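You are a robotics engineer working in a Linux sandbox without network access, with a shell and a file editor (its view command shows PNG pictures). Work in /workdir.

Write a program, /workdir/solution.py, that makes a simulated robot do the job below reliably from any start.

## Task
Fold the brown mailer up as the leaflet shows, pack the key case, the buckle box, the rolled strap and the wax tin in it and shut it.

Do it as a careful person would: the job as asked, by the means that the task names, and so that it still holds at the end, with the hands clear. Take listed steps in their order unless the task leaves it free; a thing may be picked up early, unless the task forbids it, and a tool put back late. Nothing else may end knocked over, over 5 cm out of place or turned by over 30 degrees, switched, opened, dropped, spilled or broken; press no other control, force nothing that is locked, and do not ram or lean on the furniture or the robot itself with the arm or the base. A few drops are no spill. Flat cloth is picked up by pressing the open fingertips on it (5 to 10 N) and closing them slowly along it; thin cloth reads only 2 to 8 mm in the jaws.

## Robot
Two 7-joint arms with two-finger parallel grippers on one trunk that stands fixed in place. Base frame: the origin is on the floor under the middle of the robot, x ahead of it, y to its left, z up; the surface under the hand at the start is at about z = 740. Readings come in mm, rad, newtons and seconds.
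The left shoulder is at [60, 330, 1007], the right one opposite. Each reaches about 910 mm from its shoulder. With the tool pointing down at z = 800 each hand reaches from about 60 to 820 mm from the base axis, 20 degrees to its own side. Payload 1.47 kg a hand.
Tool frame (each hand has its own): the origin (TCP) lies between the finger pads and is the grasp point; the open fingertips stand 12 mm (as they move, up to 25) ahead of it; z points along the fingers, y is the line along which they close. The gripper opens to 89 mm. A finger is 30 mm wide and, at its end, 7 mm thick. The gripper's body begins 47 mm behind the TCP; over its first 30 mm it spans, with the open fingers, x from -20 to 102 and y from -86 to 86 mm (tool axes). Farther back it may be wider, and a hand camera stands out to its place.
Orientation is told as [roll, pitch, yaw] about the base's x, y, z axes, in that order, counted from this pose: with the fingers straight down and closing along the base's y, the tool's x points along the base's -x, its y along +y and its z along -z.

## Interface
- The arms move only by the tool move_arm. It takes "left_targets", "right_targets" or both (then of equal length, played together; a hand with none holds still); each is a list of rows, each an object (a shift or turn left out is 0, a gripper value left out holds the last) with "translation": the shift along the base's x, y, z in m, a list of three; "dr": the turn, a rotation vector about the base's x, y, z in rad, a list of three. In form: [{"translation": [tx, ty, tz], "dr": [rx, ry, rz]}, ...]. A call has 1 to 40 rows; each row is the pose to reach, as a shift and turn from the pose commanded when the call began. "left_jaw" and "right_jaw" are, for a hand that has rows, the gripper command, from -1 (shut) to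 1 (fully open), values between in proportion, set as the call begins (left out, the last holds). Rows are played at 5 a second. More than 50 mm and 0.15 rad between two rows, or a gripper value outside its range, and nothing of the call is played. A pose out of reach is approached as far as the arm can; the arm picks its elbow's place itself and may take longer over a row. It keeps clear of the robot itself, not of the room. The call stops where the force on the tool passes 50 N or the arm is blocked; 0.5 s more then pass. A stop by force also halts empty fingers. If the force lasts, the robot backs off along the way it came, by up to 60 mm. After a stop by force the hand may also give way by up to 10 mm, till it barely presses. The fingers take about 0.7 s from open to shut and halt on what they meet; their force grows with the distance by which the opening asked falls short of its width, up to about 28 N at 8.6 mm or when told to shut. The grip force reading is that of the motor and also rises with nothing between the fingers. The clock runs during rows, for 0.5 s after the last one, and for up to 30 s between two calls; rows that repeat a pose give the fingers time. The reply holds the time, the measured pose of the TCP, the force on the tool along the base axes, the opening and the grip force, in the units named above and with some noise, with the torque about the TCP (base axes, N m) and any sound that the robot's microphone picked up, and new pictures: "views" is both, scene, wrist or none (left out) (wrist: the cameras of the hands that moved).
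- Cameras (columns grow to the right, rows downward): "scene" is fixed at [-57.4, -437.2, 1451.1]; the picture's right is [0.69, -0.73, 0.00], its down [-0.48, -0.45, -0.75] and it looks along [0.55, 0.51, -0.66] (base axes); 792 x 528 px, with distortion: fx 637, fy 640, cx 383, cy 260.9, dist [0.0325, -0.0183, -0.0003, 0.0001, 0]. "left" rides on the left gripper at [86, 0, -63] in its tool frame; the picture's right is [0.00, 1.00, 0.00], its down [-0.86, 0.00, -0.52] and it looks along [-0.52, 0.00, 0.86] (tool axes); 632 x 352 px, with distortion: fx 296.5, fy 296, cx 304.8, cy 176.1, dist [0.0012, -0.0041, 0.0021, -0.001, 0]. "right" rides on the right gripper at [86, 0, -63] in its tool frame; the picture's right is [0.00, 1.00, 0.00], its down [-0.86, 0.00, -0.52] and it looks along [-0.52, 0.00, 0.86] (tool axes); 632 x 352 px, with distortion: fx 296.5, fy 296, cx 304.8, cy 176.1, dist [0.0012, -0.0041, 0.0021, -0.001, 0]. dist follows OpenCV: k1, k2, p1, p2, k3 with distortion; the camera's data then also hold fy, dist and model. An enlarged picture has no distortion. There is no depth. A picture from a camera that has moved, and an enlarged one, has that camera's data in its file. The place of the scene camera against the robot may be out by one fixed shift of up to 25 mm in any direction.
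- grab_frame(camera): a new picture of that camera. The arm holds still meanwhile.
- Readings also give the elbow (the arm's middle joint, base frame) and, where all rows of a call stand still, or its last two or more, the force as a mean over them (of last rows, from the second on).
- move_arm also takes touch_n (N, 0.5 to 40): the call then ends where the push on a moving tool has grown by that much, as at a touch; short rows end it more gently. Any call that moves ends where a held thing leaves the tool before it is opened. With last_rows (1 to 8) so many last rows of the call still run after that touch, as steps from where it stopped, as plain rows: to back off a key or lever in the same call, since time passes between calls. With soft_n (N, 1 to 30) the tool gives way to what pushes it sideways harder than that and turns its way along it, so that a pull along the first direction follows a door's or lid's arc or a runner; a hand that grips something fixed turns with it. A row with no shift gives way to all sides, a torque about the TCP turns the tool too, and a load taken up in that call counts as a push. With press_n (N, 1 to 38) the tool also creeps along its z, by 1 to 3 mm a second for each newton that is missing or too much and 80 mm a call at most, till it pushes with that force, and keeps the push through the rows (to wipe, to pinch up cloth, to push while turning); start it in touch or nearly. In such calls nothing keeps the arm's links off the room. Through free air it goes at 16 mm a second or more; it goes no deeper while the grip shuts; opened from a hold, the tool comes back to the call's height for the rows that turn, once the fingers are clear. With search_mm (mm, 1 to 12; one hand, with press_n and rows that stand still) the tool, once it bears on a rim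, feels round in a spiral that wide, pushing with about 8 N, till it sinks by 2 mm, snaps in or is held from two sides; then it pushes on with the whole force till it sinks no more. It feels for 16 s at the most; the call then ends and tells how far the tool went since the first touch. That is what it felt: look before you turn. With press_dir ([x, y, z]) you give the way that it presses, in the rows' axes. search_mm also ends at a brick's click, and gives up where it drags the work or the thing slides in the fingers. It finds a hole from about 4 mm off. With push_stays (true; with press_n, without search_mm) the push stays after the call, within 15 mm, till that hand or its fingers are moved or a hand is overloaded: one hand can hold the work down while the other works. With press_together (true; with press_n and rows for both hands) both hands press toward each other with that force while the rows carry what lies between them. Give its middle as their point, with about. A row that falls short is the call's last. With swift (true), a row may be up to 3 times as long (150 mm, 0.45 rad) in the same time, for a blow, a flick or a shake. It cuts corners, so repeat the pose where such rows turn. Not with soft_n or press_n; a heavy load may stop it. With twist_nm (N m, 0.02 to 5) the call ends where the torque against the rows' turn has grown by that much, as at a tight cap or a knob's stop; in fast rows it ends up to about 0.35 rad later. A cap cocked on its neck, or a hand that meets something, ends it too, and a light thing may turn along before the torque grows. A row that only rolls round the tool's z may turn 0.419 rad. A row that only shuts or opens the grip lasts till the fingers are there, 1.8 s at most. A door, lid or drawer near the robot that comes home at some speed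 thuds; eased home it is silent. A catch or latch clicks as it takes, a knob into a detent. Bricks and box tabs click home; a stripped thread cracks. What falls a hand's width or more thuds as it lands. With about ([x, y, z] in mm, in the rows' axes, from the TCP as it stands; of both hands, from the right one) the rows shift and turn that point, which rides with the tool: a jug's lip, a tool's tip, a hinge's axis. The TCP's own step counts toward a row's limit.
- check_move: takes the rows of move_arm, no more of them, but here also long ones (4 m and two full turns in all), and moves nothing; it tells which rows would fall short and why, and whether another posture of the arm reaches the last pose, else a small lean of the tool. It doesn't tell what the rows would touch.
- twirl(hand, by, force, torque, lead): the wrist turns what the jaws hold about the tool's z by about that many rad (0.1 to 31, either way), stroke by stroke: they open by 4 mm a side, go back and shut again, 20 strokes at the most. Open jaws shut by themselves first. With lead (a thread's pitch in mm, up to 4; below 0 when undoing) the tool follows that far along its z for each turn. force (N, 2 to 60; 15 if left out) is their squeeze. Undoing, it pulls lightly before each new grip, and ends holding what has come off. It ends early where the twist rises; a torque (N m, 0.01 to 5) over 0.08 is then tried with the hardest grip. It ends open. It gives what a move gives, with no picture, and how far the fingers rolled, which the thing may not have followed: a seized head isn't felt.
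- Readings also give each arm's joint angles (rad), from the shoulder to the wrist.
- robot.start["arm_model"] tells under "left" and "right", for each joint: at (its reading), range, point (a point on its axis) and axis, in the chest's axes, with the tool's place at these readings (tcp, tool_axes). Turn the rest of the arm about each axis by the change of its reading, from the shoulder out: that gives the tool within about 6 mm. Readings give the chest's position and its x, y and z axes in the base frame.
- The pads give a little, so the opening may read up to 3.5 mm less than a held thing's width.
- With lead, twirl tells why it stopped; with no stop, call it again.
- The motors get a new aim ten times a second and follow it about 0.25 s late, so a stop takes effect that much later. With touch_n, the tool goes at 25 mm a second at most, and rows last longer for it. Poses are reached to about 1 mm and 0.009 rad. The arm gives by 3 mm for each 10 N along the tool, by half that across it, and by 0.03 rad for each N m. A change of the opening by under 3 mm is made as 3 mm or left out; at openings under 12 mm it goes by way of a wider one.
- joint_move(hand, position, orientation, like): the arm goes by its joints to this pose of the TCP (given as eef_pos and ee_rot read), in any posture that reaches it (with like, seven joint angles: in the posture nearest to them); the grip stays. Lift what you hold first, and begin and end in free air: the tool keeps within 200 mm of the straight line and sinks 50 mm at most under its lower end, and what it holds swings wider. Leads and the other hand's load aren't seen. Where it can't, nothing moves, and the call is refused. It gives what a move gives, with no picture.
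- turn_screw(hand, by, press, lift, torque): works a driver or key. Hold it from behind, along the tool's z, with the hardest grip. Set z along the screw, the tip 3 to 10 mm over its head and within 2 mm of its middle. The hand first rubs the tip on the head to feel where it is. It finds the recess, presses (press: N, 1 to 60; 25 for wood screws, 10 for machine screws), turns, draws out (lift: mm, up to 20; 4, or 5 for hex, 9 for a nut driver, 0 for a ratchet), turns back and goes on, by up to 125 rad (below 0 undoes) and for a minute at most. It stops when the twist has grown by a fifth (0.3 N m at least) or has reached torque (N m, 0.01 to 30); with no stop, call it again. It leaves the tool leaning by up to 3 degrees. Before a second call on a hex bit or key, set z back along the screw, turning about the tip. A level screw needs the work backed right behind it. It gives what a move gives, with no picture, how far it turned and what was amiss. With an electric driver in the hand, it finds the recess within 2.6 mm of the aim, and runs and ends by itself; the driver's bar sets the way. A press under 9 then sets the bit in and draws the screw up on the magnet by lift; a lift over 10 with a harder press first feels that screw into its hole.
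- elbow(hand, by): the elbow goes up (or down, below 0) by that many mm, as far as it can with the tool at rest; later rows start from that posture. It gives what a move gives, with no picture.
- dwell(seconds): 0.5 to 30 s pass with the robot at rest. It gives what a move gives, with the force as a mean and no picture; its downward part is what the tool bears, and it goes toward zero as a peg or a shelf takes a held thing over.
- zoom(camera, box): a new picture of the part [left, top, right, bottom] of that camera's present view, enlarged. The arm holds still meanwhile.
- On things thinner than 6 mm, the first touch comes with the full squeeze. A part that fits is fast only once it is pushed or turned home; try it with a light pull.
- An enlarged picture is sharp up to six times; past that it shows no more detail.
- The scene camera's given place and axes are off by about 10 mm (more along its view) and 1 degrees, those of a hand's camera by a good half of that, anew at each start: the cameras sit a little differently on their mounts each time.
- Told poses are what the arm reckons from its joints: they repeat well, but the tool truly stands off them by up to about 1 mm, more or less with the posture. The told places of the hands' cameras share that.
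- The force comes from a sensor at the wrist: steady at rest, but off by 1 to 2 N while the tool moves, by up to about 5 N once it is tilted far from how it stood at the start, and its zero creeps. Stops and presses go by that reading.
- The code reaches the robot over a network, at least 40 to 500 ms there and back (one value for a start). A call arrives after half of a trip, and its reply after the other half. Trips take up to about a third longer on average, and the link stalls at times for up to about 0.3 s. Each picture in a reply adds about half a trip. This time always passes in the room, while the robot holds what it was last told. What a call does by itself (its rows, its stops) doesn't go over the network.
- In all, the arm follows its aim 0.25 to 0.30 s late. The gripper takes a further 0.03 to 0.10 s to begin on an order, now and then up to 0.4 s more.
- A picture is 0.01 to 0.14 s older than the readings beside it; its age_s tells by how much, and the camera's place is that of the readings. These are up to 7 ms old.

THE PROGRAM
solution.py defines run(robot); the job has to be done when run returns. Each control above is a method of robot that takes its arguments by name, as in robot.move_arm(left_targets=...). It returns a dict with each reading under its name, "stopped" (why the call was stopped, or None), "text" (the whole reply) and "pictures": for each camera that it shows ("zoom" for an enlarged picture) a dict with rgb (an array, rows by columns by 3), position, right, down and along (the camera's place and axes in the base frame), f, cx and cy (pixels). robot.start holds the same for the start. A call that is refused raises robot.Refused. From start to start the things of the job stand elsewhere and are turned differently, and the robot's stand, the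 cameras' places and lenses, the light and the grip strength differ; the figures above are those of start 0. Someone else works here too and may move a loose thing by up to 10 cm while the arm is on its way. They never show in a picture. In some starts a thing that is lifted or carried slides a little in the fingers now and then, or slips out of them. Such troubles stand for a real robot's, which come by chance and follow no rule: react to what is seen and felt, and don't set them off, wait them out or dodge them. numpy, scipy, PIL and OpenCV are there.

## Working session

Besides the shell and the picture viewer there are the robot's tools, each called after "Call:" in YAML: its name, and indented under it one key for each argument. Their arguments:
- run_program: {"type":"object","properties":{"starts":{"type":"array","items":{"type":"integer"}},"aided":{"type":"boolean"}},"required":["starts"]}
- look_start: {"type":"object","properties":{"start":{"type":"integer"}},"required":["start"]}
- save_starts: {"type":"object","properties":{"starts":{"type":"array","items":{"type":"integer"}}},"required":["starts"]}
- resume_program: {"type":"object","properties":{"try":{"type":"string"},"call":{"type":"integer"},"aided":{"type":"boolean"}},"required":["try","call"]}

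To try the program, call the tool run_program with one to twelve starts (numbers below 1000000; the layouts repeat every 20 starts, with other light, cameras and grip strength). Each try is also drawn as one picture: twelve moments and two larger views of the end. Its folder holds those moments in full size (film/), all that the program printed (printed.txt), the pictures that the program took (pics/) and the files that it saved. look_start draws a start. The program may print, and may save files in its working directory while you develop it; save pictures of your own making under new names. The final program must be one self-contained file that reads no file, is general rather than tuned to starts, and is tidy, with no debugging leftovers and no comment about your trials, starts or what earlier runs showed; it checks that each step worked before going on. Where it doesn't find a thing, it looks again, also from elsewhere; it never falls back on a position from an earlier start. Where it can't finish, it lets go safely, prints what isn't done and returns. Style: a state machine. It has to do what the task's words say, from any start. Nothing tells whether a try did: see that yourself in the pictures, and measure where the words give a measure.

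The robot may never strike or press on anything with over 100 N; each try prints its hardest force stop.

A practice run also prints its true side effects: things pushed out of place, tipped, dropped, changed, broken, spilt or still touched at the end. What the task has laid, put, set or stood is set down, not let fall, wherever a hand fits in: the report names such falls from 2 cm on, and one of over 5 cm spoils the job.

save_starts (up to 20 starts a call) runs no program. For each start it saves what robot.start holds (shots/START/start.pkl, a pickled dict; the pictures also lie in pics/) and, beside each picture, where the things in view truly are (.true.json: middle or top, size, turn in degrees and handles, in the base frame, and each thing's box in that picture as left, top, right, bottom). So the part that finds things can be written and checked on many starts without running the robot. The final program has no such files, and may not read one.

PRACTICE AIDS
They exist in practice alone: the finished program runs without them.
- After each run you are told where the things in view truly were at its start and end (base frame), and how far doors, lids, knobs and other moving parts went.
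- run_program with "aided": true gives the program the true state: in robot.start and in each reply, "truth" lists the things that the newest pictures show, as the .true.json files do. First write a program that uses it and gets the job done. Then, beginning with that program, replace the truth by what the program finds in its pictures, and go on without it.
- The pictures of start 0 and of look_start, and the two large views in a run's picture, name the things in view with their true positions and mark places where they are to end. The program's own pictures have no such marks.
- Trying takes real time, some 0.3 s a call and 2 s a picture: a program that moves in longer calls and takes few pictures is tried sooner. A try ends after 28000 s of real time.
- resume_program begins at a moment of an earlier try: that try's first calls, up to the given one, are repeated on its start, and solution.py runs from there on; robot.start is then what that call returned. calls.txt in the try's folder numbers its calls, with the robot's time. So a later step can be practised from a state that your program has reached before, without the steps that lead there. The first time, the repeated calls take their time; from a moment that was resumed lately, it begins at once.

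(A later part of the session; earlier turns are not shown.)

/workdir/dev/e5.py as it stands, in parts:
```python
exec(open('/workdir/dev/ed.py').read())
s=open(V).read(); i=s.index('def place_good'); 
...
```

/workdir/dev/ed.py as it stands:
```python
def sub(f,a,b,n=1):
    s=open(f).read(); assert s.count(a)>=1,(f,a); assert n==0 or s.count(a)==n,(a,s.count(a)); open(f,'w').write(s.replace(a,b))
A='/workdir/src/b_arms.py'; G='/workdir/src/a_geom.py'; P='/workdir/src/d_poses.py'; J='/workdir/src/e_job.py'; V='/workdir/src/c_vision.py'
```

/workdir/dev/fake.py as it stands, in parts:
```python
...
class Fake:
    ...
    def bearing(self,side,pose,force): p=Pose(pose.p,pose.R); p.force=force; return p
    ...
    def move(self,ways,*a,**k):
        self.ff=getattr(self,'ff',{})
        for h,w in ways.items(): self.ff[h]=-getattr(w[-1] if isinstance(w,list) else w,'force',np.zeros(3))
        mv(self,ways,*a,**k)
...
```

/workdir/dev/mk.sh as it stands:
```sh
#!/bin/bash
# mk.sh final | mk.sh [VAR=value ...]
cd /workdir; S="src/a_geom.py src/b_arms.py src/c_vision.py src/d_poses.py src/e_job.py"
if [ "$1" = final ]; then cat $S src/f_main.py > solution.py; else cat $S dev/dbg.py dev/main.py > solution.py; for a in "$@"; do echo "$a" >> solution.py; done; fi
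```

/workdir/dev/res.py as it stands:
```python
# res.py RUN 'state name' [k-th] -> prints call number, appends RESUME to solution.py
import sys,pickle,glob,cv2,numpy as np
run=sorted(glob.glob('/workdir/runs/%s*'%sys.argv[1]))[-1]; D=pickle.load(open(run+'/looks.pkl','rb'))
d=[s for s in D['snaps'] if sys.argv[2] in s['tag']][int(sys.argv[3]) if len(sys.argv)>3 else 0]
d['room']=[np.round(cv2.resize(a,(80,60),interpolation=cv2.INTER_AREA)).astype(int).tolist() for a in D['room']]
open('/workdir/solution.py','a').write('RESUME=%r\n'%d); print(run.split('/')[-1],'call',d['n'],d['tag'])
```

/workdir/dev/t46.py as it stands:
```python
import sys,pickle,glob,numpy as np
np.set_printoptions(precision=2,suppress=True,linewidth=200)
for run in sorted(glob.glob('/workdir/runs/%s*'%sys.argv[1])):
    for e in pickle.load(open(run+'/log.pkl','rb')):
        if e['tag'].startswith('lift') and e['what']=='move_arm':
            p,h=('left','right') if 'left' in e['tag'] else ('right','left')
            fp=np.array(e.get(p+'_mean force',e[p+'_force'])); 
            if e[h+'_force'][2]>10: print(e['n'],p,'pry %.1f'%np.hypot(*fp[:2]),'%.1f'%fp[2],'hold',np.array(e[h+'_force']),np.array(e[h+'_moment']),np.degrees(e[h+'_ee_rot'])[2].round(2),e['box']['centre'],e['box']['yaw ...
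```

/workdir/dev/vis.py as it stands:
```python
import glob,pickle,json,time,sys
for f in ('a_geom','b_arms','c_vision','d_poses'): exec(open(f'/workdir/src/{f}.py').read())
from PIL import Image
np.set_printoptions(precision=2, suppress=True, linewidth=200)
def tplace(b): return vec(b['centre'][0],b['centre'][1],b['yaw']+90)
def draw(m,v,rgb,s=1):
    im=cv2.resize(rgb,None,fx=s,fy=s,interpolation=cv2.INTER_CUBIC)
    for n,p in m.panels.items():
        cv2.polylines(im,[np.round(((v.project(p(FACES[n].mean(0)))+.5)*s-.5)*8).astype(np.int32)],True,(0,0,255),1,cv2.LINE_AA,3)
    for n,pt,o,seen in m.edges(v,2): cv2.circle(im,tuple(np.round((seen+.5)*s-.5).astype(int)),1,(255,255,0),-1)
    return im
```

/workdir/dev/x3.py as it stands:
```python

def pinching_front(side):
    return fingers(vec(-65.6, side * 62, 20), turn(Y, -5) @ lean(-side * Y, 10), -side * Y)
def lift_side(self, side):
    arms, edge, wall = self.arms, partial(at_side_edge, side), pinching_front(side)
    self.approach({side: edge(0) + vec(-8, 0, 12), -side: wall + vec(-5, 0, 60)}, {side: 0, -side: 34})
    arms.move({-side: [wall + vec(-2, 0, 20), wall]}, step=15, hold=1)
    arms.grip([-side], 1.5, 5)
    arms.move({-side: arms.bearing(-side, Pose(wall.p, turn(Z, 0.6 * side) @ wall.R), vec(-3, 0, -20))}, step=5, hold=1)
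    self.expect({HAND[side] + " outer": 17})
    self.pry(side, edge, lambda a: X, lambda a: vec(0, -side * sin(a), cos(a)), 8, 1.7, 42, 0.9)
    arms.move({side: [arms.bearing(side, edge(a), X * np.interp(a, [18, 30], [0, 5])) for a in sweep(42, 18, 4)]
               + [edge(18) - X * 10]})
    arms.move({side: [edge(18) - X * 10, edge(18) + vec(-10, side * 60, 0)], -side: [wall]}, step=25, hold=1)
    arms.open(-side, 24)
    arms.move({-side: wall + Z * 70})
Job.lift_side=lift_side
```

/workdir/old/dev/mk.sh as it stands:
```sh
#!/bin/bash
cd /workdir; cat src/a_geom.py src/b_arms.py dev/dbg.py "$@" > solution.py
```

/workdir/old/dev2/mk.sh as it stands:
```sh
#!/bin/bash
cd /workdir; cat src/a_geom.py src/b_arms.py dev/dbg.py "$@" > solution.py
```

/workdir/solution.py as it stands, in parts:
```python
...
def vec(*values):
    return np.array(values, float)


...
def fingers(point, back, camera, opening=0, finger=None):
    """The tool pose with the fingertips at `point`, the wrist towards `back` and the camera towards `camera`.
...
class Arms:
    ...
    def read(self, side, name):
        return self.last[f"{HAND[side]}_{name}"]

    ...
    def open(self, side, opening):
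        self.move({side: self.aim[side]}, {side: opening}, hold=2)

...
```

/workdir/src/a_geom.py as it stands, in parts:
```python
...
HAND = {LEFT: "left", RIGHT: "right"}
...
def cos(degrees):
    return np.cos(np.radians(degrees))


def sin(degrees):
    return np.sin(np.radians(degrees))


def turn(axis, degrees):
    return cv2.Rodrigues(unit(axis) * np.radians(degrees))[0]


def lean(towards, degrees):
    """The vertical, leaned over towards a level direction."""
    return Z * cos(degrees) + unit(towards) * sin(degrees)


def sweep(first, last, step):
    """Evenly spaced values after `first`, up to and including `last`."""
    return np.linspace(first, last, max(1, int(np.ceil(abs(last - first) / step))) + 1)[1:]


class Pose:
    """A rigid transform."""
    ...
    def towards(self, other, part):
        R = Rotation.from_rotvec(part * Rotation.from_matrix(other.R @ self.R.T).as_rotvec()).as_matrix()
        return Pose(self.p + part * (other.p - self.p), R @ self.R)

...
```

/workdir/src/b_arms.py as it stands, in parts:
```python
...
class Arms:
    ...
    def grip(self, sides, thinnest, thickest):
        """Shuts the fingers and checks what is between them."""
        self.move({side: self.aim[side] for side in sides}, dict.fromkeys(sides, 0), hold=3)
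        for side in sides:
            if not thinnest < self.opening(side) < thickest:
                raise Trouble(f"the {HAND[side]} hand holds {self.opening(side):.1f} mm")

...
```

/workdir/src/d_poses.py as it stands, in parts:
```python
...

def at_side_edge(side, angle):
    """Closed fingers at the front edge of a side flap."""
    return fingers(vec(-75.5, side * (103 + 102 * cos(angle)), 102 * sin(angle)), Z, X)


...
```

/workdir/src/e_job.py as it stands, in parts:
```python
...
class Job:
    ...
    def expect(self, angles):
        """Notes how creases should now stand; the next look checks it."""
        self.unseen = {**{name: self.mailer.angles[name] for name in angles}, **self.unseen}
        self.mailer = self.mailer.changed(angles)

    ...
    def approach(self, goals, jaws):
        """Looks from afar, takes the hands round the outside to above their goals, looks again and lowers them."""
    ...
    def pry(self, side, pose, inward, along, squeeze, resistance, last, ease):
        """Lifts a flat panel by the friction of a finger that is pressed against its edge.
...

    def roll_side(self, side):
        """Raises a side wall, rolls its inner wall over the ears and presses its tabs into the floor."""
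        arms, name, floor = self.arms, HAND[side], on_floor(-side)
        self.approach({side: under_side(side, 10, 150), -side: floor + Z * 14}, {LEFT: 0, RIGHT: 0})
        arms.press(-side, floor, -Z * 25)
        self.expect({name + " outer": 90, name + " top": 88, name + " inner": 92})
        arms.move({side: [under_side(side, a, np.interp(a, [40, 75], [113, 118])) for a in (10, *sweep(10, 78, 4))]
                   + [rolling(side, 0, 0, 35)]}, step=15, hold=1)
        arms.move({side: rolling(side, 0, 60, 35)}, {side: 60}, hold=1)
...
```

```bash
cd /workdir && python3 dev/t46.py 067; grep -v look runs/067_start61/trace.txt | cut -c1-200 | grep = ; python3 dev/view.py run=067_start61 203 215
```

```text
203 left pry 0.3 0.3 hold [ 2.   0.9 20.5] [-0.19 -0.32 -0.32] 109.61 [471.0, 210.0, 742.0] -72.0 0.0
204 left pry 0.1 0.0 hold [ 1.8  0.7 20.3] [-0.19 -0.34 -0.32] 109.61 [471.0, 210.0, 742.0] -72.0 0.0
205 left pry 1.2 4.0 hold [ 2.7  0.9 18.7] [ 0.62 -0.1  -0.04] 109.61 [471.0, 210.0, 742.0] -72.0 0.0
206 left pry 5.2 0.0 hold [ 1.2  0.5 19.6] [ 0.24 -0.17 -0.36] 109.09 [470.0, 209.0, 742.0] -72.0 0.4
207 left pry 6.4 -0.3 hold [ 1.4  1.6 19.2] [ 0.11 -0.23 -0.56] 108.92 [470.0, 209.0, 742.0] -73.0 1.1
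208 left pry 7.2 -0.1 hold [ 1.7  1.8 18.9] [ 0.21 -0.2  -0.6 ] 108.69 [470.0, 208.0, 742.0] -73.0 1.1
209 left pry 6.7 -0.3 hold [ 1.7  1.6 18.8] [ 0.35 -0.18 -0.6 ] 108.63 [470.0, 208.0, 742.0] -73.0 1.1
210 left pry 7.7 -0.2 hold [ 2.1  2.1 18.9] [ 0.3  -0.23 -0.67] 108.52 [470.0, 208.0, 742.0] -73.0 1.4
211 left pry 7.8 -1.1 hold [ 2.1  2.3 19.2] [ 0.12 -0.28 -0.77] 108.52 [470.0, 208.0, 742.0] -74.0 4.7
212 left pry 7.9 -1.3 hold [ 2.   2.  19.2] [ 0.14 -0.27 -0.82] 108.4 [470.0, 208.0, 742.0] -74.0 8.8
213 left pry 7.0 -1.5 hold [ 2.2  2.  19.1] [ 0.15 -0.26 -0.81] 108.4 [470.0, 208.0, 741.0] -74.0 14.3
214 left pry 7.1 -1.5 hold [ 2.3  2.3 19.2] [ 0.   -0.3  -0.87] 108.4 [470.0, 208.0, 741.0] -74.0 23.1
215 left pry 8.2 -2.1 hold [ 2.3  2.2 19.2] [-0.06 -0.32 -0.88] 108.4 [470.0, 208.0, 741.0] -74.0 33.6
216 left pry 5.8 -2.5 hold [ 2.7  2.  18.3] [ 0.47 -0.22 -0.73] 108.4 [470.0, 208.0, 741.0] -74.0 42.6
218 left pry 0.2 -0.2 hold [ 3.1  0.9 18.7] [ 0.4  -0.25 -0.42] 109.09 [472.0, 210.0, 742.0] -72.0 17.9
237 right pry 0.6 -0.1 hold [ 1.2  1.9 21.2] [ 0.14 -0.15  0.24] -73.51 [471.0, 209.0, 742.0] -72.0 0.1
238 right pry 0.6 -0.2 hold [ 1.1  2.1 20.1] [-0.47 -0.35  0.12] -73.51 [471.0, 209.0, 742.0] -72.0 0.1
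239 right pry 1.1 1.6 hold [ 1.4  1.6 20.1] [-0.07 -0.24  0.18] -73.51 [471.0, 209.0, 742.0] -72.0 0.1
240 right pry 7.1 0.8 hold [ 1.1  0.8 19.9] [-0.01 -0.18  0.5 ] -72.88 [470.0, 210.0, 742.0] -71.0 0.1
241 right pry 7.1 -0.4 hold [ 1.5  0.5 18.4] [-0.6  -0.4   0.59] -72.59 [469.0, 210.0, 742.0] -71.0 0.6
242 right pry 7.3 -0.4 hold [ 3.6 -1.2 16.7] [-0.27 -0.24  0.69] -72.54 [468.0, 210.0, 742.0] -70.0 0.9
243 right pry 8.0 -0.3 hold [ 3.3 -1.3 17.7] [ 0.33 -0.06  0.86] -72.25 [468.0, 211.0, 742.0] -70.0 1.0
244 right pry 7.5 -0.9 hold [ 3.4 -1.  16.6] [-0.16 -0.24  0.81] -72.25 [468.0, 211.0, 742.0] -70.0 4.6
245 right pry 7.2 -1.4 hold [ 3.4 -1.  16.7] [-0.1  -0.24  0.82] -72.25 [468.0, 211.0, 741.0] -70.0 8.8
246 right pry 8.3 -0.4 hold [ 3.7 -0.9 16.8] [-0.02 -0.2   0.85] -72.25 [468.0, 211.0, 741.0] -70.0 13.6
247 right pry 8.5 -2.2 hold [ 4.4 -0.5 14.4] [-0.58 -0.46  0.77] -72.19 [468.0, 211.0, 741.0] -70.0 21.9
248 right pry 6.8 -0.5 hold [ 4.9 -0.2 15.2] [ 0.32 -0.12  0.86] -72.19 [468.0, 212.0, 741.0] -70.0 32.0
249 right pry 8.7 -1.4 hold [ 5.5  0.  12.3] [-0.55 -0.46  0.76] -72.19 [468.0, 212.0, 741.0] -70.0 40.3
251 right pry 0.5 -0.1 hold [ 1.9  1.2 12.7] [-0.48 -0.33  0.13] -73.51 [470.0, 210.0, 742.0] -72.0 15.8
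187 t433 L[0 0 0]w0 R[-0 -0 0]w0 (471,210,-0) 18/0 LFE=82 LBE=81 front=85 back=70 RBE=80 lid=4
== lift the left side at call 187 t433
188 t436 L[0 0 -0]w0 R[0 -0 0]w0 (471,210,-0) 18/0 RFE=81
211 t474 L[-8 -1 -1]w0 R[3 1 19]w3 (470,208,0) 16/0 LO=5
212 t476 L[-8 -1 -1]w0 R[3 1 19]w3 (470,208,0) 16/0 LO=9
213 t478 L[-7 0 -2]w0 R[3 1 19]w3 (470,208,-0) 16/0 LO=14 LT=2
214 t480 L[-7 0 -2]w0 R[3 1 19]w3 (470,208,-0) 16/0 LO=23
215 t483 L[-8 0 -2]w0 R[3 1 19]w3 (470,208,-0) 16/0 LO=34
216 t485 L[-6 -0 -2]w0 R[3 1 19]w3 (470,208,-0) 16/0 LO=43
218 t491 L[-0 0 -0]w0 R[3 -0 19]w3 (472,210,0) 18/0 LO=18 LT=1
== lift the right side at call 221 t496
244 t537 L[3 -2 17]w3 R[-7 1 -1]w0 (468,211,0) 20/0 RO=5
245 t539 L[3 -2 17]w3 R[-7 1 -1]w0 (468,211,-0) 20/0 RO=9
246 t541 L[3 -2 16]w3 R[-8 1 -0]w0 (468,211,-0) 20/0 RT=3 RO=14
247 t543 L[4 -2 15]w3 R[-8 1 -2]w0 (468,211,-0) 20/0 RO=22
248 t546 L[5 -2 14]w3 R[-7 0 -1]w0 (468,212,-0) 20/0 RO=32
249 t548 L[5 -2 13]w3 R[-9 0 -1]w0 (468,212,-0) 20/0 RO=40
251 t554 L[2 1 13]w3 R[-1 -0 -0]w0 (470,210,0) 18/0 RI=1 RT=0 RO=16
== roll the left side in at call 254 t559
203 lift the left side {'left front ear': 81.5, 'left back ear': 80.7, 'front': 84.4, 'back': 69.6, 'left top': 1.1, 'right back ear': 79.8, 'lid': 3.9, 'left wing': 1.3, 'right front ear': 80.8}
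   L tip [-85.  204.7  12.3] []
   R tip [-66.7  61.3  20.2] [(-1.1, 'plate-1', 'front'), (0.6, 'plate1', 'front'), (1.6, 'inlink-1', 'front'), (2.6, 'inlink1', 'front')]
   gap (np.float64(54.6), 'body', 'blackbox')
215 lift the left side {'left front ear': 81.5, 'left back ear': 80.7, 'front': 84.3, 'left outer': 33.6, 'back': 69.6, 'left top': 3.1, 'right back ear': 79.7, 'lid': 3.9, 'left inner': 1.9, 'left wing': 1.2, 'right front ear': 80.8}
   L tip [-74.8 186.5  58.5] [(-1.7, 'plate1', 'left inner'), (-1.4, 'plate-1', 'left inner')]
   R tip [-66.5  60.7  19.7] [(-0.8, 'plate-1', 'front'), (0.3, 'plate1', 'front'), (2.2, 'inlink-1', 'front'), (2.3, 'inlink1', 'front')]
   gap (np.float64(32.4), 'knuck1', 'blackbox')
```

```bash
cd /workdir; python3 - <<'EOF'
s=open('/workdir/dev/x3.py').read()
s=s.replace("fingers(vec(-65.6, side * 62, 20),","fingers(vec(-64.4, side * 62, 5.5),").replace("[wall + vec(-2, 0, 20), wall]","[wall + vec(-2, 0, 20), wall + Z * 1.5]").replace("vec(-5, 0, 60)","vec(-6, 0, 75)").replace("vec(-3, 0, -20)","vec(-3, 0, -22)").replace("wall + Z * 70","wall + vec(-6, 0, 85)")
open('/workdir/dev/x3.py','w').write(s)
EOF
dev/mk.sh GIVEUP=3 "STOP='roll the left side in'" && python3 dev/res.py 062_start61 'lift the left side' && cat dev/x3.py >> solution.py
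```

```text
062_start61 call 187 lift the left side
```

Call:
resume_program:
  try: "062_start61"
  call: 187
  aided: true

```text
start 61: the program ran to its end; ended at 553 s after 63 calls; force stops 0; side effects: none; picture: runs/068_start61/film.png
truly, at the start (base frame, mm): brown mailer middle [551.0, 246.0, 741.0], turned -128.0 degrees; key case middle [620.0, -257.0, 758.0], turned 160.0 degrees; brown mailer inside top [554.0, 243.0, 743.0], turned -128.0 degrees; buckle box middle [653.0, -171.0, 759.0], turned 160.0 degrees; rolled strap middle [562.0, -138.0, 759.0], turned 160.0 degrees; wax tin middle [525.0, -223.0, 758.0], turned 160.0 degrees; brown mailer right outer wall middle [467.0, 139.0, 741.0], turned to 0.0 degrees (shut 90.0, open 0.0); brown mailer right wall top middle [446.0, 112.0, 741.0], turned to 0.0 degrees (shut 90.0, open 0.0); brown mailer right front ear middle [397.0, 203.0, 741.0], turned to -0.0 degrees (shut 90.0, open 0.0); brown mailer right back ear middle [546.0, 86.0, 741.0], turned to 0.0 degrees (shut 90.0, open 0.0); brown mailer right inner wall middle [425.0, 85.0, 741.0], turned to 0.0 degrees (shut 90.0, open 0.0); brown mailer front wall middle [476.0, 304.0, 741.0], turned to 0.0 degrees (shut 90.0, open 0.0); brown mailer back wall middle [626.0, 187.0, 741.0], turned to -0.0 degrees (shut 90.0, open 0.0); spares board middle [597.0, -193.0, 744.0], turned 160.0 degrees; brown mailer right lid wing middle [630.0, 37.0, 741.0], turned to 0.0 degrees (shut 90.0, open 0.0); brown mailer lid middle [700.0, 129.0, 741.0], turned to 0.0 degrees (shut 90.0, open 0.0)
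truly, at the end (base frame, mm): brown mailer middle [472.0, 210.0, 741.0], turned -72.0 degrees; key case middle [620.0, -257.0, 758.0], turned 160.0 degrees; brown mailer inside top [476.0, 211.0, 743.0], turned -72.0 degrees; buckle box middle [653.0, -171.0, 759.0], turned 160.0 degrees; rolled strap middle [562.0, -138.0, 759.0], turned 160.0 degrees; wax tin middle [525.0, -223.0, 758.0], turned 160.0 degrees; brown mailer right front ear middle [468.0, 99.0, 774.0], turned to 80.7 degrees (shut 90.0, open 0.0); brown mailer front wall middle [409.0, 189.0, 773.0], turned to 85.3 degrees (shut 90.0, open 0.0); brown mailer right inner wall middle [534.0, 20.0, 771.0], turned to 0.9 degrees (shut 90.0, open 0.0); brown mailer right wall top middle [524.0, 51.0, 761.0], turned to 0.7 degrees (shut 90.0, open 0.0); brown mailer right outer wall middle [514.0, 83.0, 751.0], turned to 16.7 degrees (shut 90.0, open 0.0); brown mailer right back ear middle [551.0, 125.0, 780.0], turned to 79.7 degrees (shut 90.0, open 0.0); brown mailer back wall middle [544.0, 233.0, 771.0], turned to 69.2 degrees (shut 90.0, open 0.0); brown mailer left front ear middle [404.0, 297.0, 774.0], turned to 81.4 degrees (shut 90.0, open 0.0); brown mailer lid middle [572.0, 242.0, 860.0], turned to 3.7 degrees (shut 90.0, open 0.0); brown mailer right lid wing middle [608.0, 132.0, 861.0], turned to 0.0 degrees (shut 90.0, open 0.0)
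truly, parts that move: brown mailer right outer wall turns from 90 (shut) to 0 (open) degrees: 0 at the start, 0 to 40.7 on the way, 16.7 at the end; brown mailer right wall top turns from 90 (shut) to 0 (open) degrees: 0 at the start, -0.6 to 3.3 on the way, 0.7 at the end; brown mailer right front ear turns from 90 (shut) to 0 (open) degrees: -0 at the start, -0 to 80.8 on the way, 80.7 at the end; brown mailer right back ear turns from 90 (shut) to 0 (open) degrees: 0 at the start, 0 to 79.8 on the way, 79.7 at the end; brown mailer right inner wall turns from 90 (shut) to 0 (open) degrees: 0 at the start, 0 to 2.3 on the way, 0.9 at the end; brown mailer front wall turns from 90 (shut) to 0 (open) degrees: 0 at the start, 0 to 85.4 on the way, 85.3 at the end; brown mailer back wall turns from 90 (shut) to 0 (open) degrees: -0 at the start, -0 to 69.9 on the way, 69.2 at the end; brown mailer right lid wing turns from 90 (shut) to 0 (open) degrees: 0 at the start, 0 to 0 on the way, 0 at the end
end roll the left side in call 250 t 553 shorts []
```

```bash
cd /workdir && python3 dev/t46.py 068; grep -v look runs/068_start61/trace.txt | cut -c1-200 | sed -n 3,8p; grep -c STOP runs/068_start61/trace.txt ; python3 dev/view.py run=068_start61 203 215
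```

```text
203 left pry 0.4 0.2 hold [ 0.3 -1.8 25.5] [ 0.24 -0.06 -0.15] 109.49 [471.0, 211.0, 742.0] -71.0 0.1
204 left pry 0.5 -0.1 hold [ 0.6 -1.7 25.1] [ 0.3  -0.05 -0.12] 109.61 [471.0, 211.0, 742.0] -71.0 0.1
205 left pry 1.2 2.5 hold [ 0.7 -1.6 24.7] [ 0.32 -0.05 -0.11] 109.61 [471.0, 211.0, 742.0] -71.0 0.1
206 left pry 5.8 -0.2 hold [ 0.3 -1.6 25.2] [ 0.18 -0.06 -0.32] 109.38 [470.0, 210.0, 742.0] -72.0 0.4
207 left pry 6.6 -0.1 hold [ 0.5 -1.  24.8] [ 0.08 -0.1  -0.48] 109.21 [470.0, 210.0, 742.0] -72.0 0.5
208 left pry 6.8 -0.2 hold [ 0.8 -0.2 24.3] [ 0.03 -0.15 -0.47] 108.98 [470.0, 210.0, 742.0] -72.0 1.0
209 left pry 7.1 -0.1 hold [ 1.  -0.2 24.3] [ 0.13 -0.1  -0.53] 108.86 [470.0, 209.0, 742.0] -73.0 0.9
210 left pry 7.2 -0.7 hold [ 1.1  0.1 24.2] [ 0.09 -0.13 -0.56] 108.86 [470.0, 209.0, 742.0] -73.0 4.5
211 left pry 7.5 -1.2 hold [ 1.4  0.3 23.5] [ 0.41 -0.09 -0.55] 108.8 [471.0, 209.0, 742.0] -73.0 8.5
212 left pry 6.6 -1.5 hold [ 1.3  0.3 23.9] [ 0.13 -0.13 -0.67] 108.8 [471.0, 209.0, 742.0] -73.0 13.7
213 left pry 6.5 -2.1 hold [ 1.4  0.8 23.9] [ 0.08 -0.17 -0.71] 108.69 [471.0, 209.0, 741.0] -73.0 22.7
214 left pry 7.8 -0.3 hold [ 2.   1.1 23.1] [ 0.2  -0.14 -0.64] 108.69 [471.0, 209.0, 741.0] -73.0 33.4
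215 left pry 5.9 -0.9 hold [ 1.9  1.  23.4] [ 0.18 -0.15 -0.7 ] 108.69 [471.0, 209.0, 741.0] -73.0 42.4
217 left pry 0.4 -0.1 hold [ 2.6  1.3 22.5] [ 0.23 -0.18 -0.48] 109.03 [472.0, 210.0, 742.0] -72.0 17.6
236 right pry 0.7 -0.1 hold [ 1.6  1.1 25.2] [ 0.13 -0.11  0.2 ] -73.4 [472.0, 210.0, 742.0] -72.0 0.1
237 right pry 0.6 -0.2 hold [ 1.6  1.3 25. ] [ 0.1  -0.1   0.19] -73.4 [472.0, 210.0, 742.0] -72.0 0.1
238 right pry 0.6 1.6 hold [ 1.6  1.1 24.8] [ 0.12 -0.1   0.18] -73.4 [472.0, 210.0, 742.0] -72.0 0.1
239 right pry 8.3 1.7 hold [ 1.3  0.8 24.3] [ 0.12 -0.09  0.42] -72.99 [471.0, 210.0, 742.0] -72.0 0.1
240 right pry 6.8 -0.7 hold [ 1.2  0.7 24.1] [ 0.1  -0.11  0.5 ] -72.82 [471.0, 210.0, 742.0] -71.0 3.1
241 right pry 7.0 -1.1 hold [ 1.8  0.6 22.7] [-0.31 -0.24  0.46] -72.71 [471.0, 210.0, 742.0] -71.0 7.4
242 right pry 7.8 -1.6 hold [ 2.   0.3 22. ] [-0.45 -0.31  0.53] -72.59 [470.0, 210.0, 742.0] -71.0 12.7
243 right pry 8.1 -1.9 hold [ 2.9 -0.2 21.1] [-0.31 -0.28  0.55] -72.59 [470.0, 211.0, 741.0] -71.0 21.1
244 right pry 6.5 -1.6 hold [ 4.1 -0.4 20.1] [-0.26 -0.28  0.52] -72.48 [470.0, 211.0, 741.0] -71.0 31.7
245 right pry 8.6 -0.7 hold [ 4.2 -0.5 21.2] [ 0.74 -0.01  0.69] -72.48 [470.0, 211.0, 741.0] -71.0 40.6
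247 right pry 0.8 -0.1 hold [ 3.9  0.  20.4] [-0.03 -0.28  0.49] -72.71 [471.0, 211.0, 742.0] -71.0 16.7
188 t436 L[0 0 -0]w0 R[0 -0 0]w0 (471,210,-0) 18/0 RFE=81
197 t450 L[0 0 0]w0 R[-0 -0 -0]w34 (471,210,-0) 18/0 
202 t457 L[0 0 0]w0 R[-0 -0 0]w3 (470,210,0) 18/0 
203 t459 L[0 0 0]w0 R[-0 -2 26]w3 (471,211,0) 19/0 
205 t463 L[1 1 2]w0 R[-0 -2 25]w3 (471,211,0) 19/0 
206 t465 L[-6 0 -0]w0 R[-0 -1 25]w3 (470,210,0) 18/0 
0
203 lift the left side {'left front ear': 81.5, 'left back ear': 80.7, 'front': 85.2, 'back': 69.7, 'left top': 1.1, 'right back ear': 79.8, 'lid': 3.8, 'left wing': 1.3, 'right front ear': 80.8}
   L tip [-82.4 204.8  13.1] []
   R tip [-65.   61.9   6.8] [(-0.6, 'camera', 'front'), (-0.6, 'plate-1', 'front'), (0.4, 'plate1', 'front'), (1.5, 'inlink-1', 'front'), (1.5, 'plate-1', 'floor'), (2.0, 'plate1', 'floor'), (2.6, 'inlink1', 'front')]
   gap (np.float64(53.9), 'body', 'blackbox')
215 lift the left side {'left front ear': 81.5, 'left back ear': 80.7, 'front': 84.8, 'left outer': 42.4, 'back': 69.6, 'left top': 3.2, 'right back ear': 79.7, 'lid': 3.8, 'left inner': 2.1, 'left wing': 1.2, 'right front ear': 80.8}
   L tip [-73.8 177.5  71.7] [(-2.5, 'plate1', 'left inner'), (-2.2, 'plate-1', 'left inner')]
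   R tip [-65.2  61.7   6.6] [(-1.6, 'camera', 'front'), (-0.9, 'plate-1', 'front'), (0.2, 'plate1', 'front'), (1.1, 'plate-1', 'floor'), (1.6, 'inlink-1', 'front'), (1.8, 'plate1', 'floor'), (2.3, 'inlink1', 'front')]
   gap (np.float64(25.9), 'knuck1', 'blackbox')
```

```bash
cd /workdir; cat > /tmp/e.py <<'EOF'
exec(open('/workdir/dev/ed.py').read())
sub(P,'''def at_side_edge(side, angle):''','''def astride_front(side):
    """Fingers that pinch the front wall, right down to the floor."""
    return fingers(vec(-64.3, side * 57, 4.5), turn(Y, -5) @ lean(-side * Y, 6), -side * Y)


def at_side_edge(side, angle):''')
s=open(J).read(); a=s.index("    def lift_side"); b=s.index("    def roll_side")
sub(J,s[a:b],'''    def lift_side(self, side):
        """Pries a side flap up until it keeps enough of a slope for a finger to get under it."""
        arms, edge, wall = self.arms, partial(at_side_edge, side), astride_front(side)
        over = wall + vec(-6, 0, 80)
        self.approach({side: edge(0) + vec(-8, 0, 12), -side: over}, {side: 0, -side: 34})
        arms.move({-side: [wall.towards(over, 0.25), wall + Z * 1.5]}, step=15, hold=1)
        arms.grip([-side], 1.5, 5)
        twisted = Pose(wall.p, turn(Z, 0.6 * side) @ wall.R)  # against the turn that the prying gives the mailer
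        arms.move({-side: arms.bearing(-side, twisted, vec(-3, 0, -21))}, step=5, hold=1)
        self.expect({HAND[side] + " outer": 17})
        self.pry(side, edge, lambda a: X, lambda a: vec(0, -side * sin(a), cos(a)), 8.7, 1.7, 42, 0.9)
        arms.move({side: [arms.bearing(side, edge(a), X * np.interp(a, [18, 30], [0, 5])) for a in sweep(42, 18, 4)]
                   + [edge(18) - X * 10]})
        arms.move({side: edge(18) + vec(-10, side * 60, 0), -side: wall + Z}, step=25, hold=1)
        arms.open(-side, 24)
        arms.move({-side: over})

''')
EOF
python3 /tmp/e.py; cat src/c_vision.py
```

```text
# ---------------------------------------------------------------- seeing


class View:
    """A picture, its camera and the colour of each pixel as hue shares that hardly change with the light."""

    def __init__(self, name, picture, mount=np.zeros(6)):
        self.name, self.mount = name, mount
        axes = np.column_stack([picture["right"], picture["down"], picture["along"]])
        self.told = Pose(picture["position"], Rotation.from_matrix(axes).as_matrix())
        self.correct(mount)
        self.focus = vec(picture["f"], picture.get("fy", picture["f"]))
        self.middle, self.dist = vec(picture["cx"], picture["cy"]), picture.get("dist", np.zeros(5))
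        rgb = cv2.GaussianBlur(picture["rgb"].astype(np.float32), (0, 0), 0.7)
        red, green, blue = np.moveaxis(rgb, 2, 0)
        total, self.warmth = red + green + blue + 1, red - green
        self.red, self.yellow, self.light = 100 * self.warmth / total, 100 * (green - blue) / total, total / 260
        self.lit = total > 75
        table = self.lit & (abs(self.red + 10.5) < 6) & (abs(self.yellow - 6) < 7)
        if table.mean() > 0.05:  # the green table serves as a colour card
            self.red -= np.median(self.red[table]) + 10.5
            self.yellow -= np.median(self.yellow[table]) - 6
            self.light /= np.median(self.light[table])
        card = self.lit & (self.red > 2.5) & (self.red < 15) & (self.yellow > 4.5) & (self.yellow < 15)
        table = self.lit & (abs(self.red + 10.5) < 5.5) & (abs(self.yellow - 6) < 5.5)
        self.kind = card.astype(np.float32) - table  # 1 card, -1 table, 0 anything else

    def correct(self, error):
        """Corrects the camera's told place by a shift and a turn in its own axes."""
        self.camera = self.told @ Pose(error[:3], cv2.Rodrigues(np.radians(error[3:]))[0])

    def project(self, points):
        seen = self.camera.inverse()(points)
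        flat = np.clip(seen[..., :2] / np.maximum(seen[..., 2:], 5), -6, 6)
        r2 = np.minimum((flat ** 2).sum(-1, keepdims=True), 2)
        k1, k2, p1, p2, k3 = self.dist
        skew = 2 * flat * (flat @ vec(p2, p1))[..., None] + r2 * vec(p2, p1)
        return (flat * (1 + r2 * (k1 + r2 * (k2 + r2 * k3))) + skew) * self.focus + self.middle

    def outline(self, points):
        return cv2.convexHull(self.project(points).astype(np.float32))[:, 0]

    def cover(self, outlines):
        """The pixels that polygons cover."""
        mask = np.zeros(self.kind.shape, np.uint8)
        for outline in outlines:
            cv2.fillPoly(mask, [np.round(outline * 8).astype(np.int32)], 1, shift=3)
        return mask


def sample(image, pixels):
    pixels = pixels.astype(np.float32)
    return cv2.remap(image, pixels[..., 0], pixels[..., 1], cv2.INTER_LINEAR, borderValue=0)


def climb(score, start, steps, halvings):
    """The values near `start` with the highest score, by steps along each of them in turn."""
    best, top, steps = np.array(start, float), score(np.array(start, float)), np.diag(steps).astype(float)
    for _ in range(halvings + 1):
        gained = True
        while gained:
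            gained = False
            for step in (*steps, *-steps):
                while step.any() and (value := score(best + step)) > top:
                    best, top, gained = best + step, value, True
        steps /= 2
    return best, top


class TableMap:
    """A grid over the table, 4 mm to a cell."""

    CELL = 4.0
    CORNER = vec(60, -560)
    SHAPE = (240, 320)

    @classmethod
    def points(cls, height):
        cells = np.moveaxis(np.indices(cls.SHAPE), 0, -1)
        return np.dstack([cells * cls.CELL + cls.CORNER, np.full(cls.SHAPE, height)])

    @classmethod
    def cells(cls, points):
        """The (column, row) of each point."""
        return ((points[..., :2] - cls.CORNER) / cls.CELL)[..., ::-1]

    @classmethod
    def kinds(cls, views):
        """What each view shows at each cell."""
        return np.array([sample(view.kind, view.project(cls.points(TABLE))) for view in views])

    @classmethod
    def hull(cls, region):
        if not region.any():
            raise Trouble("the table is not to be seen")
        outline = cv2.convexHull(np.argwhere(region)[:, ::-1].astype(np.int32))
        return cv2.fillConvexPoly(np.zeros(cls.SHAPE, np.uint8), outline, 1)

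    @classmethod
    def table(cls, views):
        """The cells between those that the views show as table."""
        return cls.hull(cv2.blur(cls.kinds(views).sum(0), (9, 9)) < -0.8)

    @classmethod
    def peak(cls, values):
        return vec(*np.unravel_index(values.argmax(), values.shape)) * cls.CELL + cls.CORNER


def rim_samples(outline, spacing=7):
    """Points along a panel's outline, and the outward direction at each."""
    corners = np.array([(x, y, 0) for x, y in outline], float)
    ends = np.roll(corners, -1, axis=0)
    way = np.sign(np.cross(corners, ends)[:, 2].sum())
    points, normals = [], []
    for a, b in zip(corners, ends):
        count = int(np.linalg.norm(b - a) / spacing)
        points += [a + (b - a) * (k + 0.5) / count for k in range(count)]
        normals += [way * np.cross(unit(b - a), Z)] * count
    return np.array(points), np.array(normals)


RIMS = {name: rim_samples(panel[3]) for name, panel in PANELS.items()}
FACES = {name: np.array([[(x, y, z) for x, y in panel[3]] for z in (0, CARD)]) for name, panel in PANELS.items()}


class Mailer:
    """Where the mailer is (x, y, yaw) and how far its creases are folded."""

    def __init__(self, place, angles):
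        self.place, self.angles = np.array(place, float), dict(angles)
        self.frame = level_pose(*self.place[:2], TABLE, self.place[2])

    def changed(self, angles):
        return Mailer(self.place, {**self.angles, **angles})

    def moved(self, place):
        return Mailer(place, self.angles)

    def loose(self):
        """The creases that stand free, and by how many degrees each may be off."""
        play = {name: 4 for name, angle in self.angles.items() if abs(angle) > 3}
        if "back" in play or "lid" in play:
            play.update(dict.fromkeys(("back", "lid", "tuck", "left wing", "right wing"), 4))
        for name in HAND.values():
            if self.angles[name + " inner"] > 85:
                play = {crease: off for crease, off in play.items() if not crease.startswith(name) or "wing" in crease}
                play.update(front=1, back=1)
        return play

    @cached_property
    def panels(self):
        return {name: self.frame @ folded(name, self.angles) for name in PANELS}

    def cover(self, view):
        faces = [face for name, pose in self.panels.items() for face in pose(FACES[name])]
        return view.cover(np.split(view.project(np.vstack(faces)), np.cumsum([len(face) for face in faces])[:-1]))

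    def overlap(self, views):
        """The card that this shape covers in the pictures less the bare table that it covers, in pixels."""
        return sum(float(view.kind[self.cover(view) > 0].sum()) for view in views)

    def misfit(self, views):
        """The share of bare table among the pixels that this shape covers."""
        kinds = np.concatenate([view.kind[self.cover(view) > 0] for view in views])
        return (np.sum(kinds < 0) + 100) / (np.sum(kinds != 0) + 100)

    def edges(self, view, reach):
        """Points of the outline against the table: (panel, point in the blank, outward in the picture, pixel seen)."""
        cover, steps, found = self.cover(view).astype(np.float32), np.arange(-reach - 3, reach + 3.1, 0.5), []
        for name, pose in self.panels.items():
            points, normals = RIMS[name]
            eye = pose.inverse()(view.camera.p) - points
            # Where the dark cut edge shows, the outline seems to lie halfway down it.
            points = points + Z * CARD * np.where((eye * normals).sum(1) > 0, 0.5, eye[:, 2] > 0)[:, None]
            pixels = view.project(pose(points))
            along = view.project(pose(points + np.cross(normals, Z))) - pixels
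            out = along[:, ::-1] * vec(1, -1) / (np.linalg.norm(along, axis=1, keepdims=True) + 1e-9)
            covered = sample(cover, pixels[:, None] + out[:, None] * vec(-4, -2, 2, 4)[:, None])
            way = covered @ vec(0.5, 0.5, -0.5, -0.5)
            line = pixels[:, None] + (out * np.sign(way)[:, None])[:, None] * steps[:, None]
            warmth, kind = sample(view.warmth, line), sample(view.kind, line)
            fall = (warmth[:, 3:-9] - warmth[:, 9:-3]) * (kind[:, 1:-11] > 0.5) * (kind[:, 12:] < -0.5)
            for row in np.flatnonzero((np.abs(way) > 0.9) & (fall.max(1) > 8)):
                near = slice(fall[row].argmax() + 2, fall[row].argmax() + 11)
                slope = np.maximum(-np.diff(warmth[row, near]), 0) ** 2
                offset = (steps[near][1:] - 0.5) @ slope / slope.sum()
                normal = out[row] * np.sign(way[row])
                found.append((name, points[row], normal, pixels[row] + normal * offset))
        return found


def fit(mailer, views, mounts=None, reaches=(14, 6, 3, 2)):
    """Fits the mailer's place, its loose creases and, if given, the cameras' `mounts` to the outlines seen.

    Each view may be off a little more, as the arm is. Returns the mailer and how unsure its place is, in mm.
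    """
    loose = mailer.loose()
    cameras, first = list(mounts or ()), 3 + len(loose)
    start = np.concatenate([mailer.place, [mailer.angles[name] for name in loose],
                            np.zeros(6 * len(views) + 6 * len(cameras))])
    doubt = vec(10, 10, 3, *loose.values(), *([0.6] * 3 + [0.1] * 3) * len(views),
                *([5] * 3 + [0.5] * 3) * len(cameras))

    @lru_cache(maxsize=4)
    def shape(*values):
        return mailer.moved(values[:3]).changed(dict(zip(loose, values[3:])))

    def apply(values):
        errors = values[first:].reshape(-1, 6)
        if cameras:
            mounts.update(zip(cameras, errors[len(views):]))
        for view, error in zip(views, errors):
            view.correct(error + (mounts[view.name] if cameras else view.mount))
        return shape(*values[:first])

    def misses(values):
        poses = np.array([np.column_stack([pose.R, pose.p]) for pose in apply(values).panels.values()])
        return np.concatenate([((view.project(np.einsum("nij,nj->ni", poses[panel], points)) - seen) * out).sum(1)
                               for view, panel, points, out, seen in matches])

    values, spread = start.copy(), doubt
    for reach in reaches:
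        matches = []
        for view in views:
            if found := apply(values).edges(view, reach):
                names, points, out, seen = zip(*found)
                matches.append((view, [list(PANELS).index(name) for name in names],
                                np.column_stack([points, np.ones(len(points))]), np.array(out), np.array(seen)))
        if not matches:
            break
        miss = misses(values)
        J = np.column_stack([(misses(values + 0.01 * step) - miss) / 0.01 for step in np.diag(doubt)])
        change = np.zeros(len(values))
        for _ in range(8):
            weight = 1 / (1 + ((miss + J @ change) / (reach / 3)) ** 2)
            covariance = np.linalg.inv(J.T @ (J * weight[:, None]) + np.eye(len(values)))
            change = -covariance @ (J.T @ (miss * weight) + (values - start) / doubt)
        values, spread = values + change * doubt, np.sqrt(np.diag(covariance)) * doubt
    return apply(values), max(spread[:3] * vec(1, 1, 2.5))


def search(mailer, views, step):
    """Slides and turns the mailer's shape to where it covers most card."""
    return mailer.moved(climb(lambda place: mailer.moved(place).overlap(views), mailer.place,
                              (step, step, step / 4), int(np.log2(step / 2)))[0])


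def find_blank(views):
    """The flat blank's rough place, from no more than the pictures."""
    card = np.clip(TableMap.kinds(views).sum(0), -0.3, 1) * TableMap.table(views)
    middle = TableMap.peak(cv2.GaussianBlur(card, (0, 0), 110 / TableMap.CELL))
    flat = dict.fromkeys(PANELS, 0.0)
    guesses = [Mailer((*middle - 57 * vec(cos(yaw), sin(yaw)), yaw), flat) for yaw in range(-180, 180, 15)]
    guesses.sort(key=lambda guess: -guess.overlap(views))
    return max((search(guess, views, 32) for guess in guesses[:3]), key=lambda guess: guess.overlap(views))


class Room:
    """How far each spot on the table is from anything that stands on it, and from its front edge."""

    def __init__(self, views, blank):
        bare = TableMap.kinds(views).min(0) < -0.9
        free = bare.astype(np.uint8)
        for name, pose in blank.panels.items():
            outline = np.round(TableMap.cells(pose(FACES[name][0]))).astype(np.int32)
            cv2.polylines(cv2.fillPoly(free, [outline], 1), [outline], True, 1, 3)
        labels = cv2.connectedComponents(cv2.morphologyEx(free, cv2.MORPH_CLOSE, np.ones((3, 3))))[1]
        self.free = free = labels == labels[tuple(TableMap.cells(blank.frame.p).astype(int)[::-1])]
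        inland = np.cumsum(TableMap.hull(bare & free), axis=0)
        self.clear, self.inland = self.depth(free | (inland < 8)), self.depth(inland > 0)

    @staticmethod
    def depth(region):
        """How deep each cell lies in the region; below zero outside it."""
        inside, outside = (cv2.distanceTransform(part.astype(np.uint8), cv2.DIST_L2, 5) for part in (region, ~region))
        return (inside - outside) * TableMap.CELL

    def behind(self, view):
        """The pixels that have free table for their backdrop."""
        pixels = np.moveaxis(np.indices(view.kind.shape)[::-1], 0, -1)
        rays = np.dstack([(pixels - view.middle) / view.focus, np.ones(view.kind.shape)]) @ view.camera.R.T
        spots = view.camera.p + rays * (TABLE - view.camera.p[2]) / np.minimum(rays[..., 2:], -0.05)
        return sample(self.free.astype(np.float32), TableMap.cells(spots)) > 0.5

    def choose(self, start, station):
        """The place near the station's own that has the room it needs, also on the way there from `start`."""
        def lack(depth, place, points):
            cells = TableMap.cells(level_pose(*place[:2], TABLE, place[2])(points))
            return max(0, 15 - sample(depth, cells[None]).min()) ** 2

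        def score(place):
            off = (place - station.place) / np.where(place < station.place, station.below, station.above)
            return -(off @ off + lack(self.inland, place, station.on_table) + lack(self.clear, place, station.needs)
                     + sum(lack(self.clear, start + (place - start) * part, station.sweeps) / 4 for part in (.3, .5, .7)))

        return max((climb(score, first, (16, 16, 4), 3) for first in (station.place, start)), key=lambda f: f[1])[0]


def good_pixels(good, view):
    """1 where the picture shows the thing's colour or its print, -1 elsewhere, 0 where it is too dark to tell."""
    mask = cv2.morphologyEx((view.lit & good.colour(view)).astype(np.uint8), cv2.MORPH_OPEN, np.ones((3, 3)))
    for outline in cv2.findContours(mask, cv2.RETR_EXTERNAL, cv2.CHAIN_APPROX_SIMPLE)[0]:
        cv2.fillConvexPoly(mask, cv2.convexHull(outline), 1)
    return np.where(mask, 1, -1.0 * view.lit).astype(np.float32)


def fit_good(good, views, guess, steps):
    """The pose near `guess` (by x, y, z and yaw) that fits the thing's outlines, and the least share that agrees."""
    pixels, points = [good_pixels(good, view) for view in views], rims(good)

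    def covered(values):
        pose = guess @ level_pose(*values)
        for view, image in zip(views, pixels):
            outline = view.outline(pose(points))
            yield image[view.cover([outline]) > 0].sum(), cv2.contourArea(outline) + 1

    steps = vec(*steps) * vec(1, 1, 1, good.length != good.width)
    values = climb(lambda values: sum(hits for hits, _ in covered(values)), np.zeros(4), steps, 4)[0]
    return guess @ level_pose(*values), min(hits / area for hits, area in covered(values))


def round_about(good, pose, view, image):
    """What an image of the view shows on the ground just round a thing."""
    return sample(image, view.project(pose(rims(good) * vec(1.4, 1.4, 0)))[None])


def place_good(good, views, guess):
    """The same for a thing that lies on the board or on the bare table."""
    pose = fit_good(good, views, guess, (8, 8, 0, 8))[0]
    level = TABLE if np.mean(round_about(good, pose, views[0], views[0].kind)) < -0.4 else BOARD
    return fit_good(good, views, pose + Z * (level - pose.p[2]), (4, 4, 0, 4))


def find_good(good, view, near):
    """The pose of a thing on the table or the board, from one picture of the region `near` it, or None."""
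    points, pixels = TableMap.points(BOARD + 15), good_pixels(good, view)
    seen = np.maximum(sample(pixels, view.project(points)), 0) * TableMap.table([view])
    blob = np.subtract(*(cv2.GaussianBlur(seen, (0, 0), size / TableMap.CELL) for size in (12, 30)))
    blob *= np.exp(-(np.linalg.norm(points[..., :2] - near[:2], axis=2) / 300) ** 2)
    for _ in range(3):
        spot = TableMap.peak(blob)
        fits = [place_good(good, [view], level_pose(*spot, BOARD, yaw))
                for yaw in ((0, 60, 120) if good.length != good.width else (0,))]
        pose, share = max(fits, key=lambda f: f[1])
        alone = np.mean(round_about(good, pose + Z * 15, view, pixels)) < -0.4
        if share > 0.6 and alone and np.linalg.norm(pose.p[:2] - spot) < 30:
            return pose
        blob[np.linalg.norm(points[..., :2] - spot, axis=2) < 45] = 0
    return None
```

```bash
cd /workdir; grep goal runs/062_start69/trace.txt; cat dev/fake.py | head -70; cat dev/lk.py
```

```text
   goal [430.1 213.   24.3]
   goal [470. 210.  18.]
import sys,pickle,json,glob,os
G={}; exec(open('/workdir/solution.py').read(),G); globals().update({k:v for k,v in G.items() if k[:2]!='__'})
COL={'key case':(220,125,85),'buckle box':(220,220,215),'rolled strap':(205,55,78),'wax tin':(55,140,85)}
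class Fake:
    class Refused(Exception): pass
    def __init__(s,n):
        s.start=pickle.load(open(f'/workdir/shots/{n}/start.pkl','rb')); D={}
        for f in glob.glob(f'/workdir/shots/{n}/pics/*.true.json'):
            for t in json.load(open(f))['things']: D[t['name']]=t
        s.D=D; s.r=dict(s.start); s.pic=s.r.pop('pictures'); b=D['brown mailer']; s.blank=Mailer((*b['centre'][:2],b['yaw']+90),dict.fromkeys(PANELS,0.))
        s.goods={k:level_pose(*D[k]['centre'][:2],749,D[k]['yaw']) if k in D else level_pose(420+90*i,-300,749,0) for i,k in enumerate(GOODS)}
        s.m={h:ArmModel(s.start,h) for h in HAND}; s.q={h:np.array(s.r[HAND[h]+'_joint angles']) for h in HAND}
        s.cmd={h:tool_pose(s.r,h) for h in HAND}; s.trace=[]; s.snaps=[]
    def reply(s,text=''):
        for h in HAND:
            n=HAND[h]; s.r[n+'_eef_pos']=s.cmd[h].p.tolist(); s.r[n+'_ee_rot']=Rotation.from_matrix(s.cmd[h].R@TOOL_DOWN).as_euler('xyz').tolist(); s.r[n+'_joint angles']=s.q[h].tolist()
        s.r['text']=text; return dict(s.r)
    def ik(s,h,goal):
        m=s.m[h]; q=s.q[h]
        for i in range(25):
            t,J=m.forward(q); e=np.append((goal.p-t.p)/300,Rotation.from_matrix(goal.R@t.R.T).as_rotvec())
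            if np.linalg.norm(e)<1e-3: break
            d=J.T@np.linalg.solve(J@J.T+1e-3*np.eye(6),e); q=np.clip(q+d*min(1,.2/np.abs(d).max()),m.range[:,0],m.range[:,1])
        s.q[h]=q; return 300*np.linalg.norm(e)
    def move_arm(s,**k):
        text=''; P={h:[s.cmd[h]] for h in HAND}; spy=G['SPY']; j=spy.job
        for h in HAND:
            rows=k.get(HAND[h]+'_targets')
            if not rows: continue
            assert len(rows)<=40; p0=s.cmd[h]; prev=p0; n=len(rows)
            if HAND[h]+'_jaw' in k:
                w=(k[HAND[h]+'_jaw']+1)*44.5
                if w==0: w=GOODS[spy.tag[9:]].width if spy.tag[:4]=='pack' else 9.5 if spy.tag[:4]=='roll' and HAND[h] in spy.tag and s.cmd[h].p[2]<810 else 3 if spy.tag[:8] in('place it','fold the') and 'ears' not in spy.tag else 0
                s.r[HAND[h]+'_gripper_width']=w
            for i,r in enumerate(rows):
                g=Pose(p0.p+1000*np.array(r['translation']),Rotation.from_rotvec(r['dr']).as_matrix()@p0.R)
                assert np.linalg.norm(g.p-prev.p)<=50 and Rotation.from_matrix(g.R@prev.R.T).magnitude()<=.15,(i,g.p-prev.p,Rotation.from_matrix(g.R@prev.R.T).magnitude()); prev=g
                P[h].append(g); e=s.ik(h,g); s.trace.append((h,s.q[h].copy(),spy.tag,g))
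                if e>3 and not text: text=f"{HAND[h]} arm out of reach row {i} by {e:.0f} q={np.round(s.q[h],2).tolist()}"
            s.cmd[h]=prev
        s.r['t']+=n*.2+.7
        F=j.arms.frame.inverse()
        for i in range(1,n+1): s.snaps.append((spy.n,spy.tag,i,dict(j.mailer.angles) if j.mailer else {},dict(j.unseen),[(F@P[h][min(i,len(P[h])-1)],s.r[HAND[h]+'_gripper_width']) for h in HAND]))
        return s.reply(text)
    def joint_move(s,hand,position,orientation,like):
        h=LEFT if hand=='left' else RIGHT; q0=s.q[h]; s.q[h]=np.array(like); s.cmd[h]=Pose(position,Rotation.from_euler('xyz',orientation).as_matrix()@TOOL_DOWN); e=s.ik(h,s.cmd[h]); s.r['t']+=1.5+np.abs(q0-s.q[h]).max()
        s.trace.append((h,s.q[h].copy(),G['SPY'].tag,s.cmd[h]))
        return s.reply(f'{hand} arm out of reach {e:.0f}' if e>3 else '')
    def dwell(s,seconds): s.r['t']+=seconds; return s.reply()
    def grab_frame(s,camera):
        p=dict(s.pic[camera]); j=G['SPY'].job; s.r['t']+=.3
        if camera!='scene':
            T=s.cmd[LEFT if camera=='left' else RIGHT]; A=T.R@turn(Y,-31.2)
            p.update(position=T(vec(86,0,-63)),right=A[:,1],down=-A[:,0],along=A[:,2])
            v=View(camera,p); im=np.zeros_like(p['rgb']); im[:]=(66,94,78)
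            if 'spares board' in s.D:
                b=s.D['spares board']; im[v.cover([v.project(level_pose(*b['centre'][:2],749,b['yaw'])([(90,95,0),(-90,95,0),(-90,-95,0),(90,-95,0)]))])>0]=(185,156,114)
            im[(j.mailer or s.blank).cover(v)>0]=(170,143,107)
            for k,g in GOODS.items():
                T=j.goods[k] if k in j.packed else s.cmd[RIGHT]@on_good(g).inverse() if j.held==k else s.goods[k]
                im[v.cover([cv2.convexHull(v.project(T(rims(g))).astype(np.float32))[:,0]])>0]=COL[k]
            p['rgb']=im
        return dict(pictures={camera:p})
def patch():
    def bearing(self,side,pose,force): p=Pose(pose.p,pose.R); p.force=force; return p
    Arms.bearing=bearing; mv=Arms.move
    def move(self,ways,*a,**k):
        self.ff=getattr(self,'ff',{})
        for h,w in ways.items(): self.ff[h]=-getattr(w[-1] if isinstance(w,list) else w,'force',np.zeros(3))
        mv(self,ways,*a,**k)
exec(open('/workdir/dev/vis.py').read())
def load(run):
    run=sorted(glob.glob('/workdir/runs/%s*'%run))[-1]; return run,pickle.load(open(run+'/looks.pkl','rb'))['looks']
def picture(run,looks,n):
    views=[l for l in looks if l['kind']=='view']; files=sorted(f for f in glob.glob(run+'/pics/*.png') if not f.split('/')[-1].startswith('000_'))
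    i=[l['n'] for l in views].index(n); f=files[i]; assert views[i]['name'] in f.split('/')[-1],(f,views[i]['name'])
    d=json.load(open(f[:-3]+'json')); d['rgb']=np.array(Image.open(f).convert('RGB')); return views[i],d
def getview(run,looks,n):
    l,d=picture(run,looks,n); v=View(l['name'],d,l['mount']); v.rgb=d['rgb']; return l,v
def sheet(ims,per,name='v'):
    ims=list(ims)
    while len(ims)%per: ims.append(ims[0]*0)
    Image.fromarray(np.vstack([np.hstack(ims[i:i+per]) for i in range(0,len(ims),per)])).save('/workdir/pics/%s.png'%name)
```

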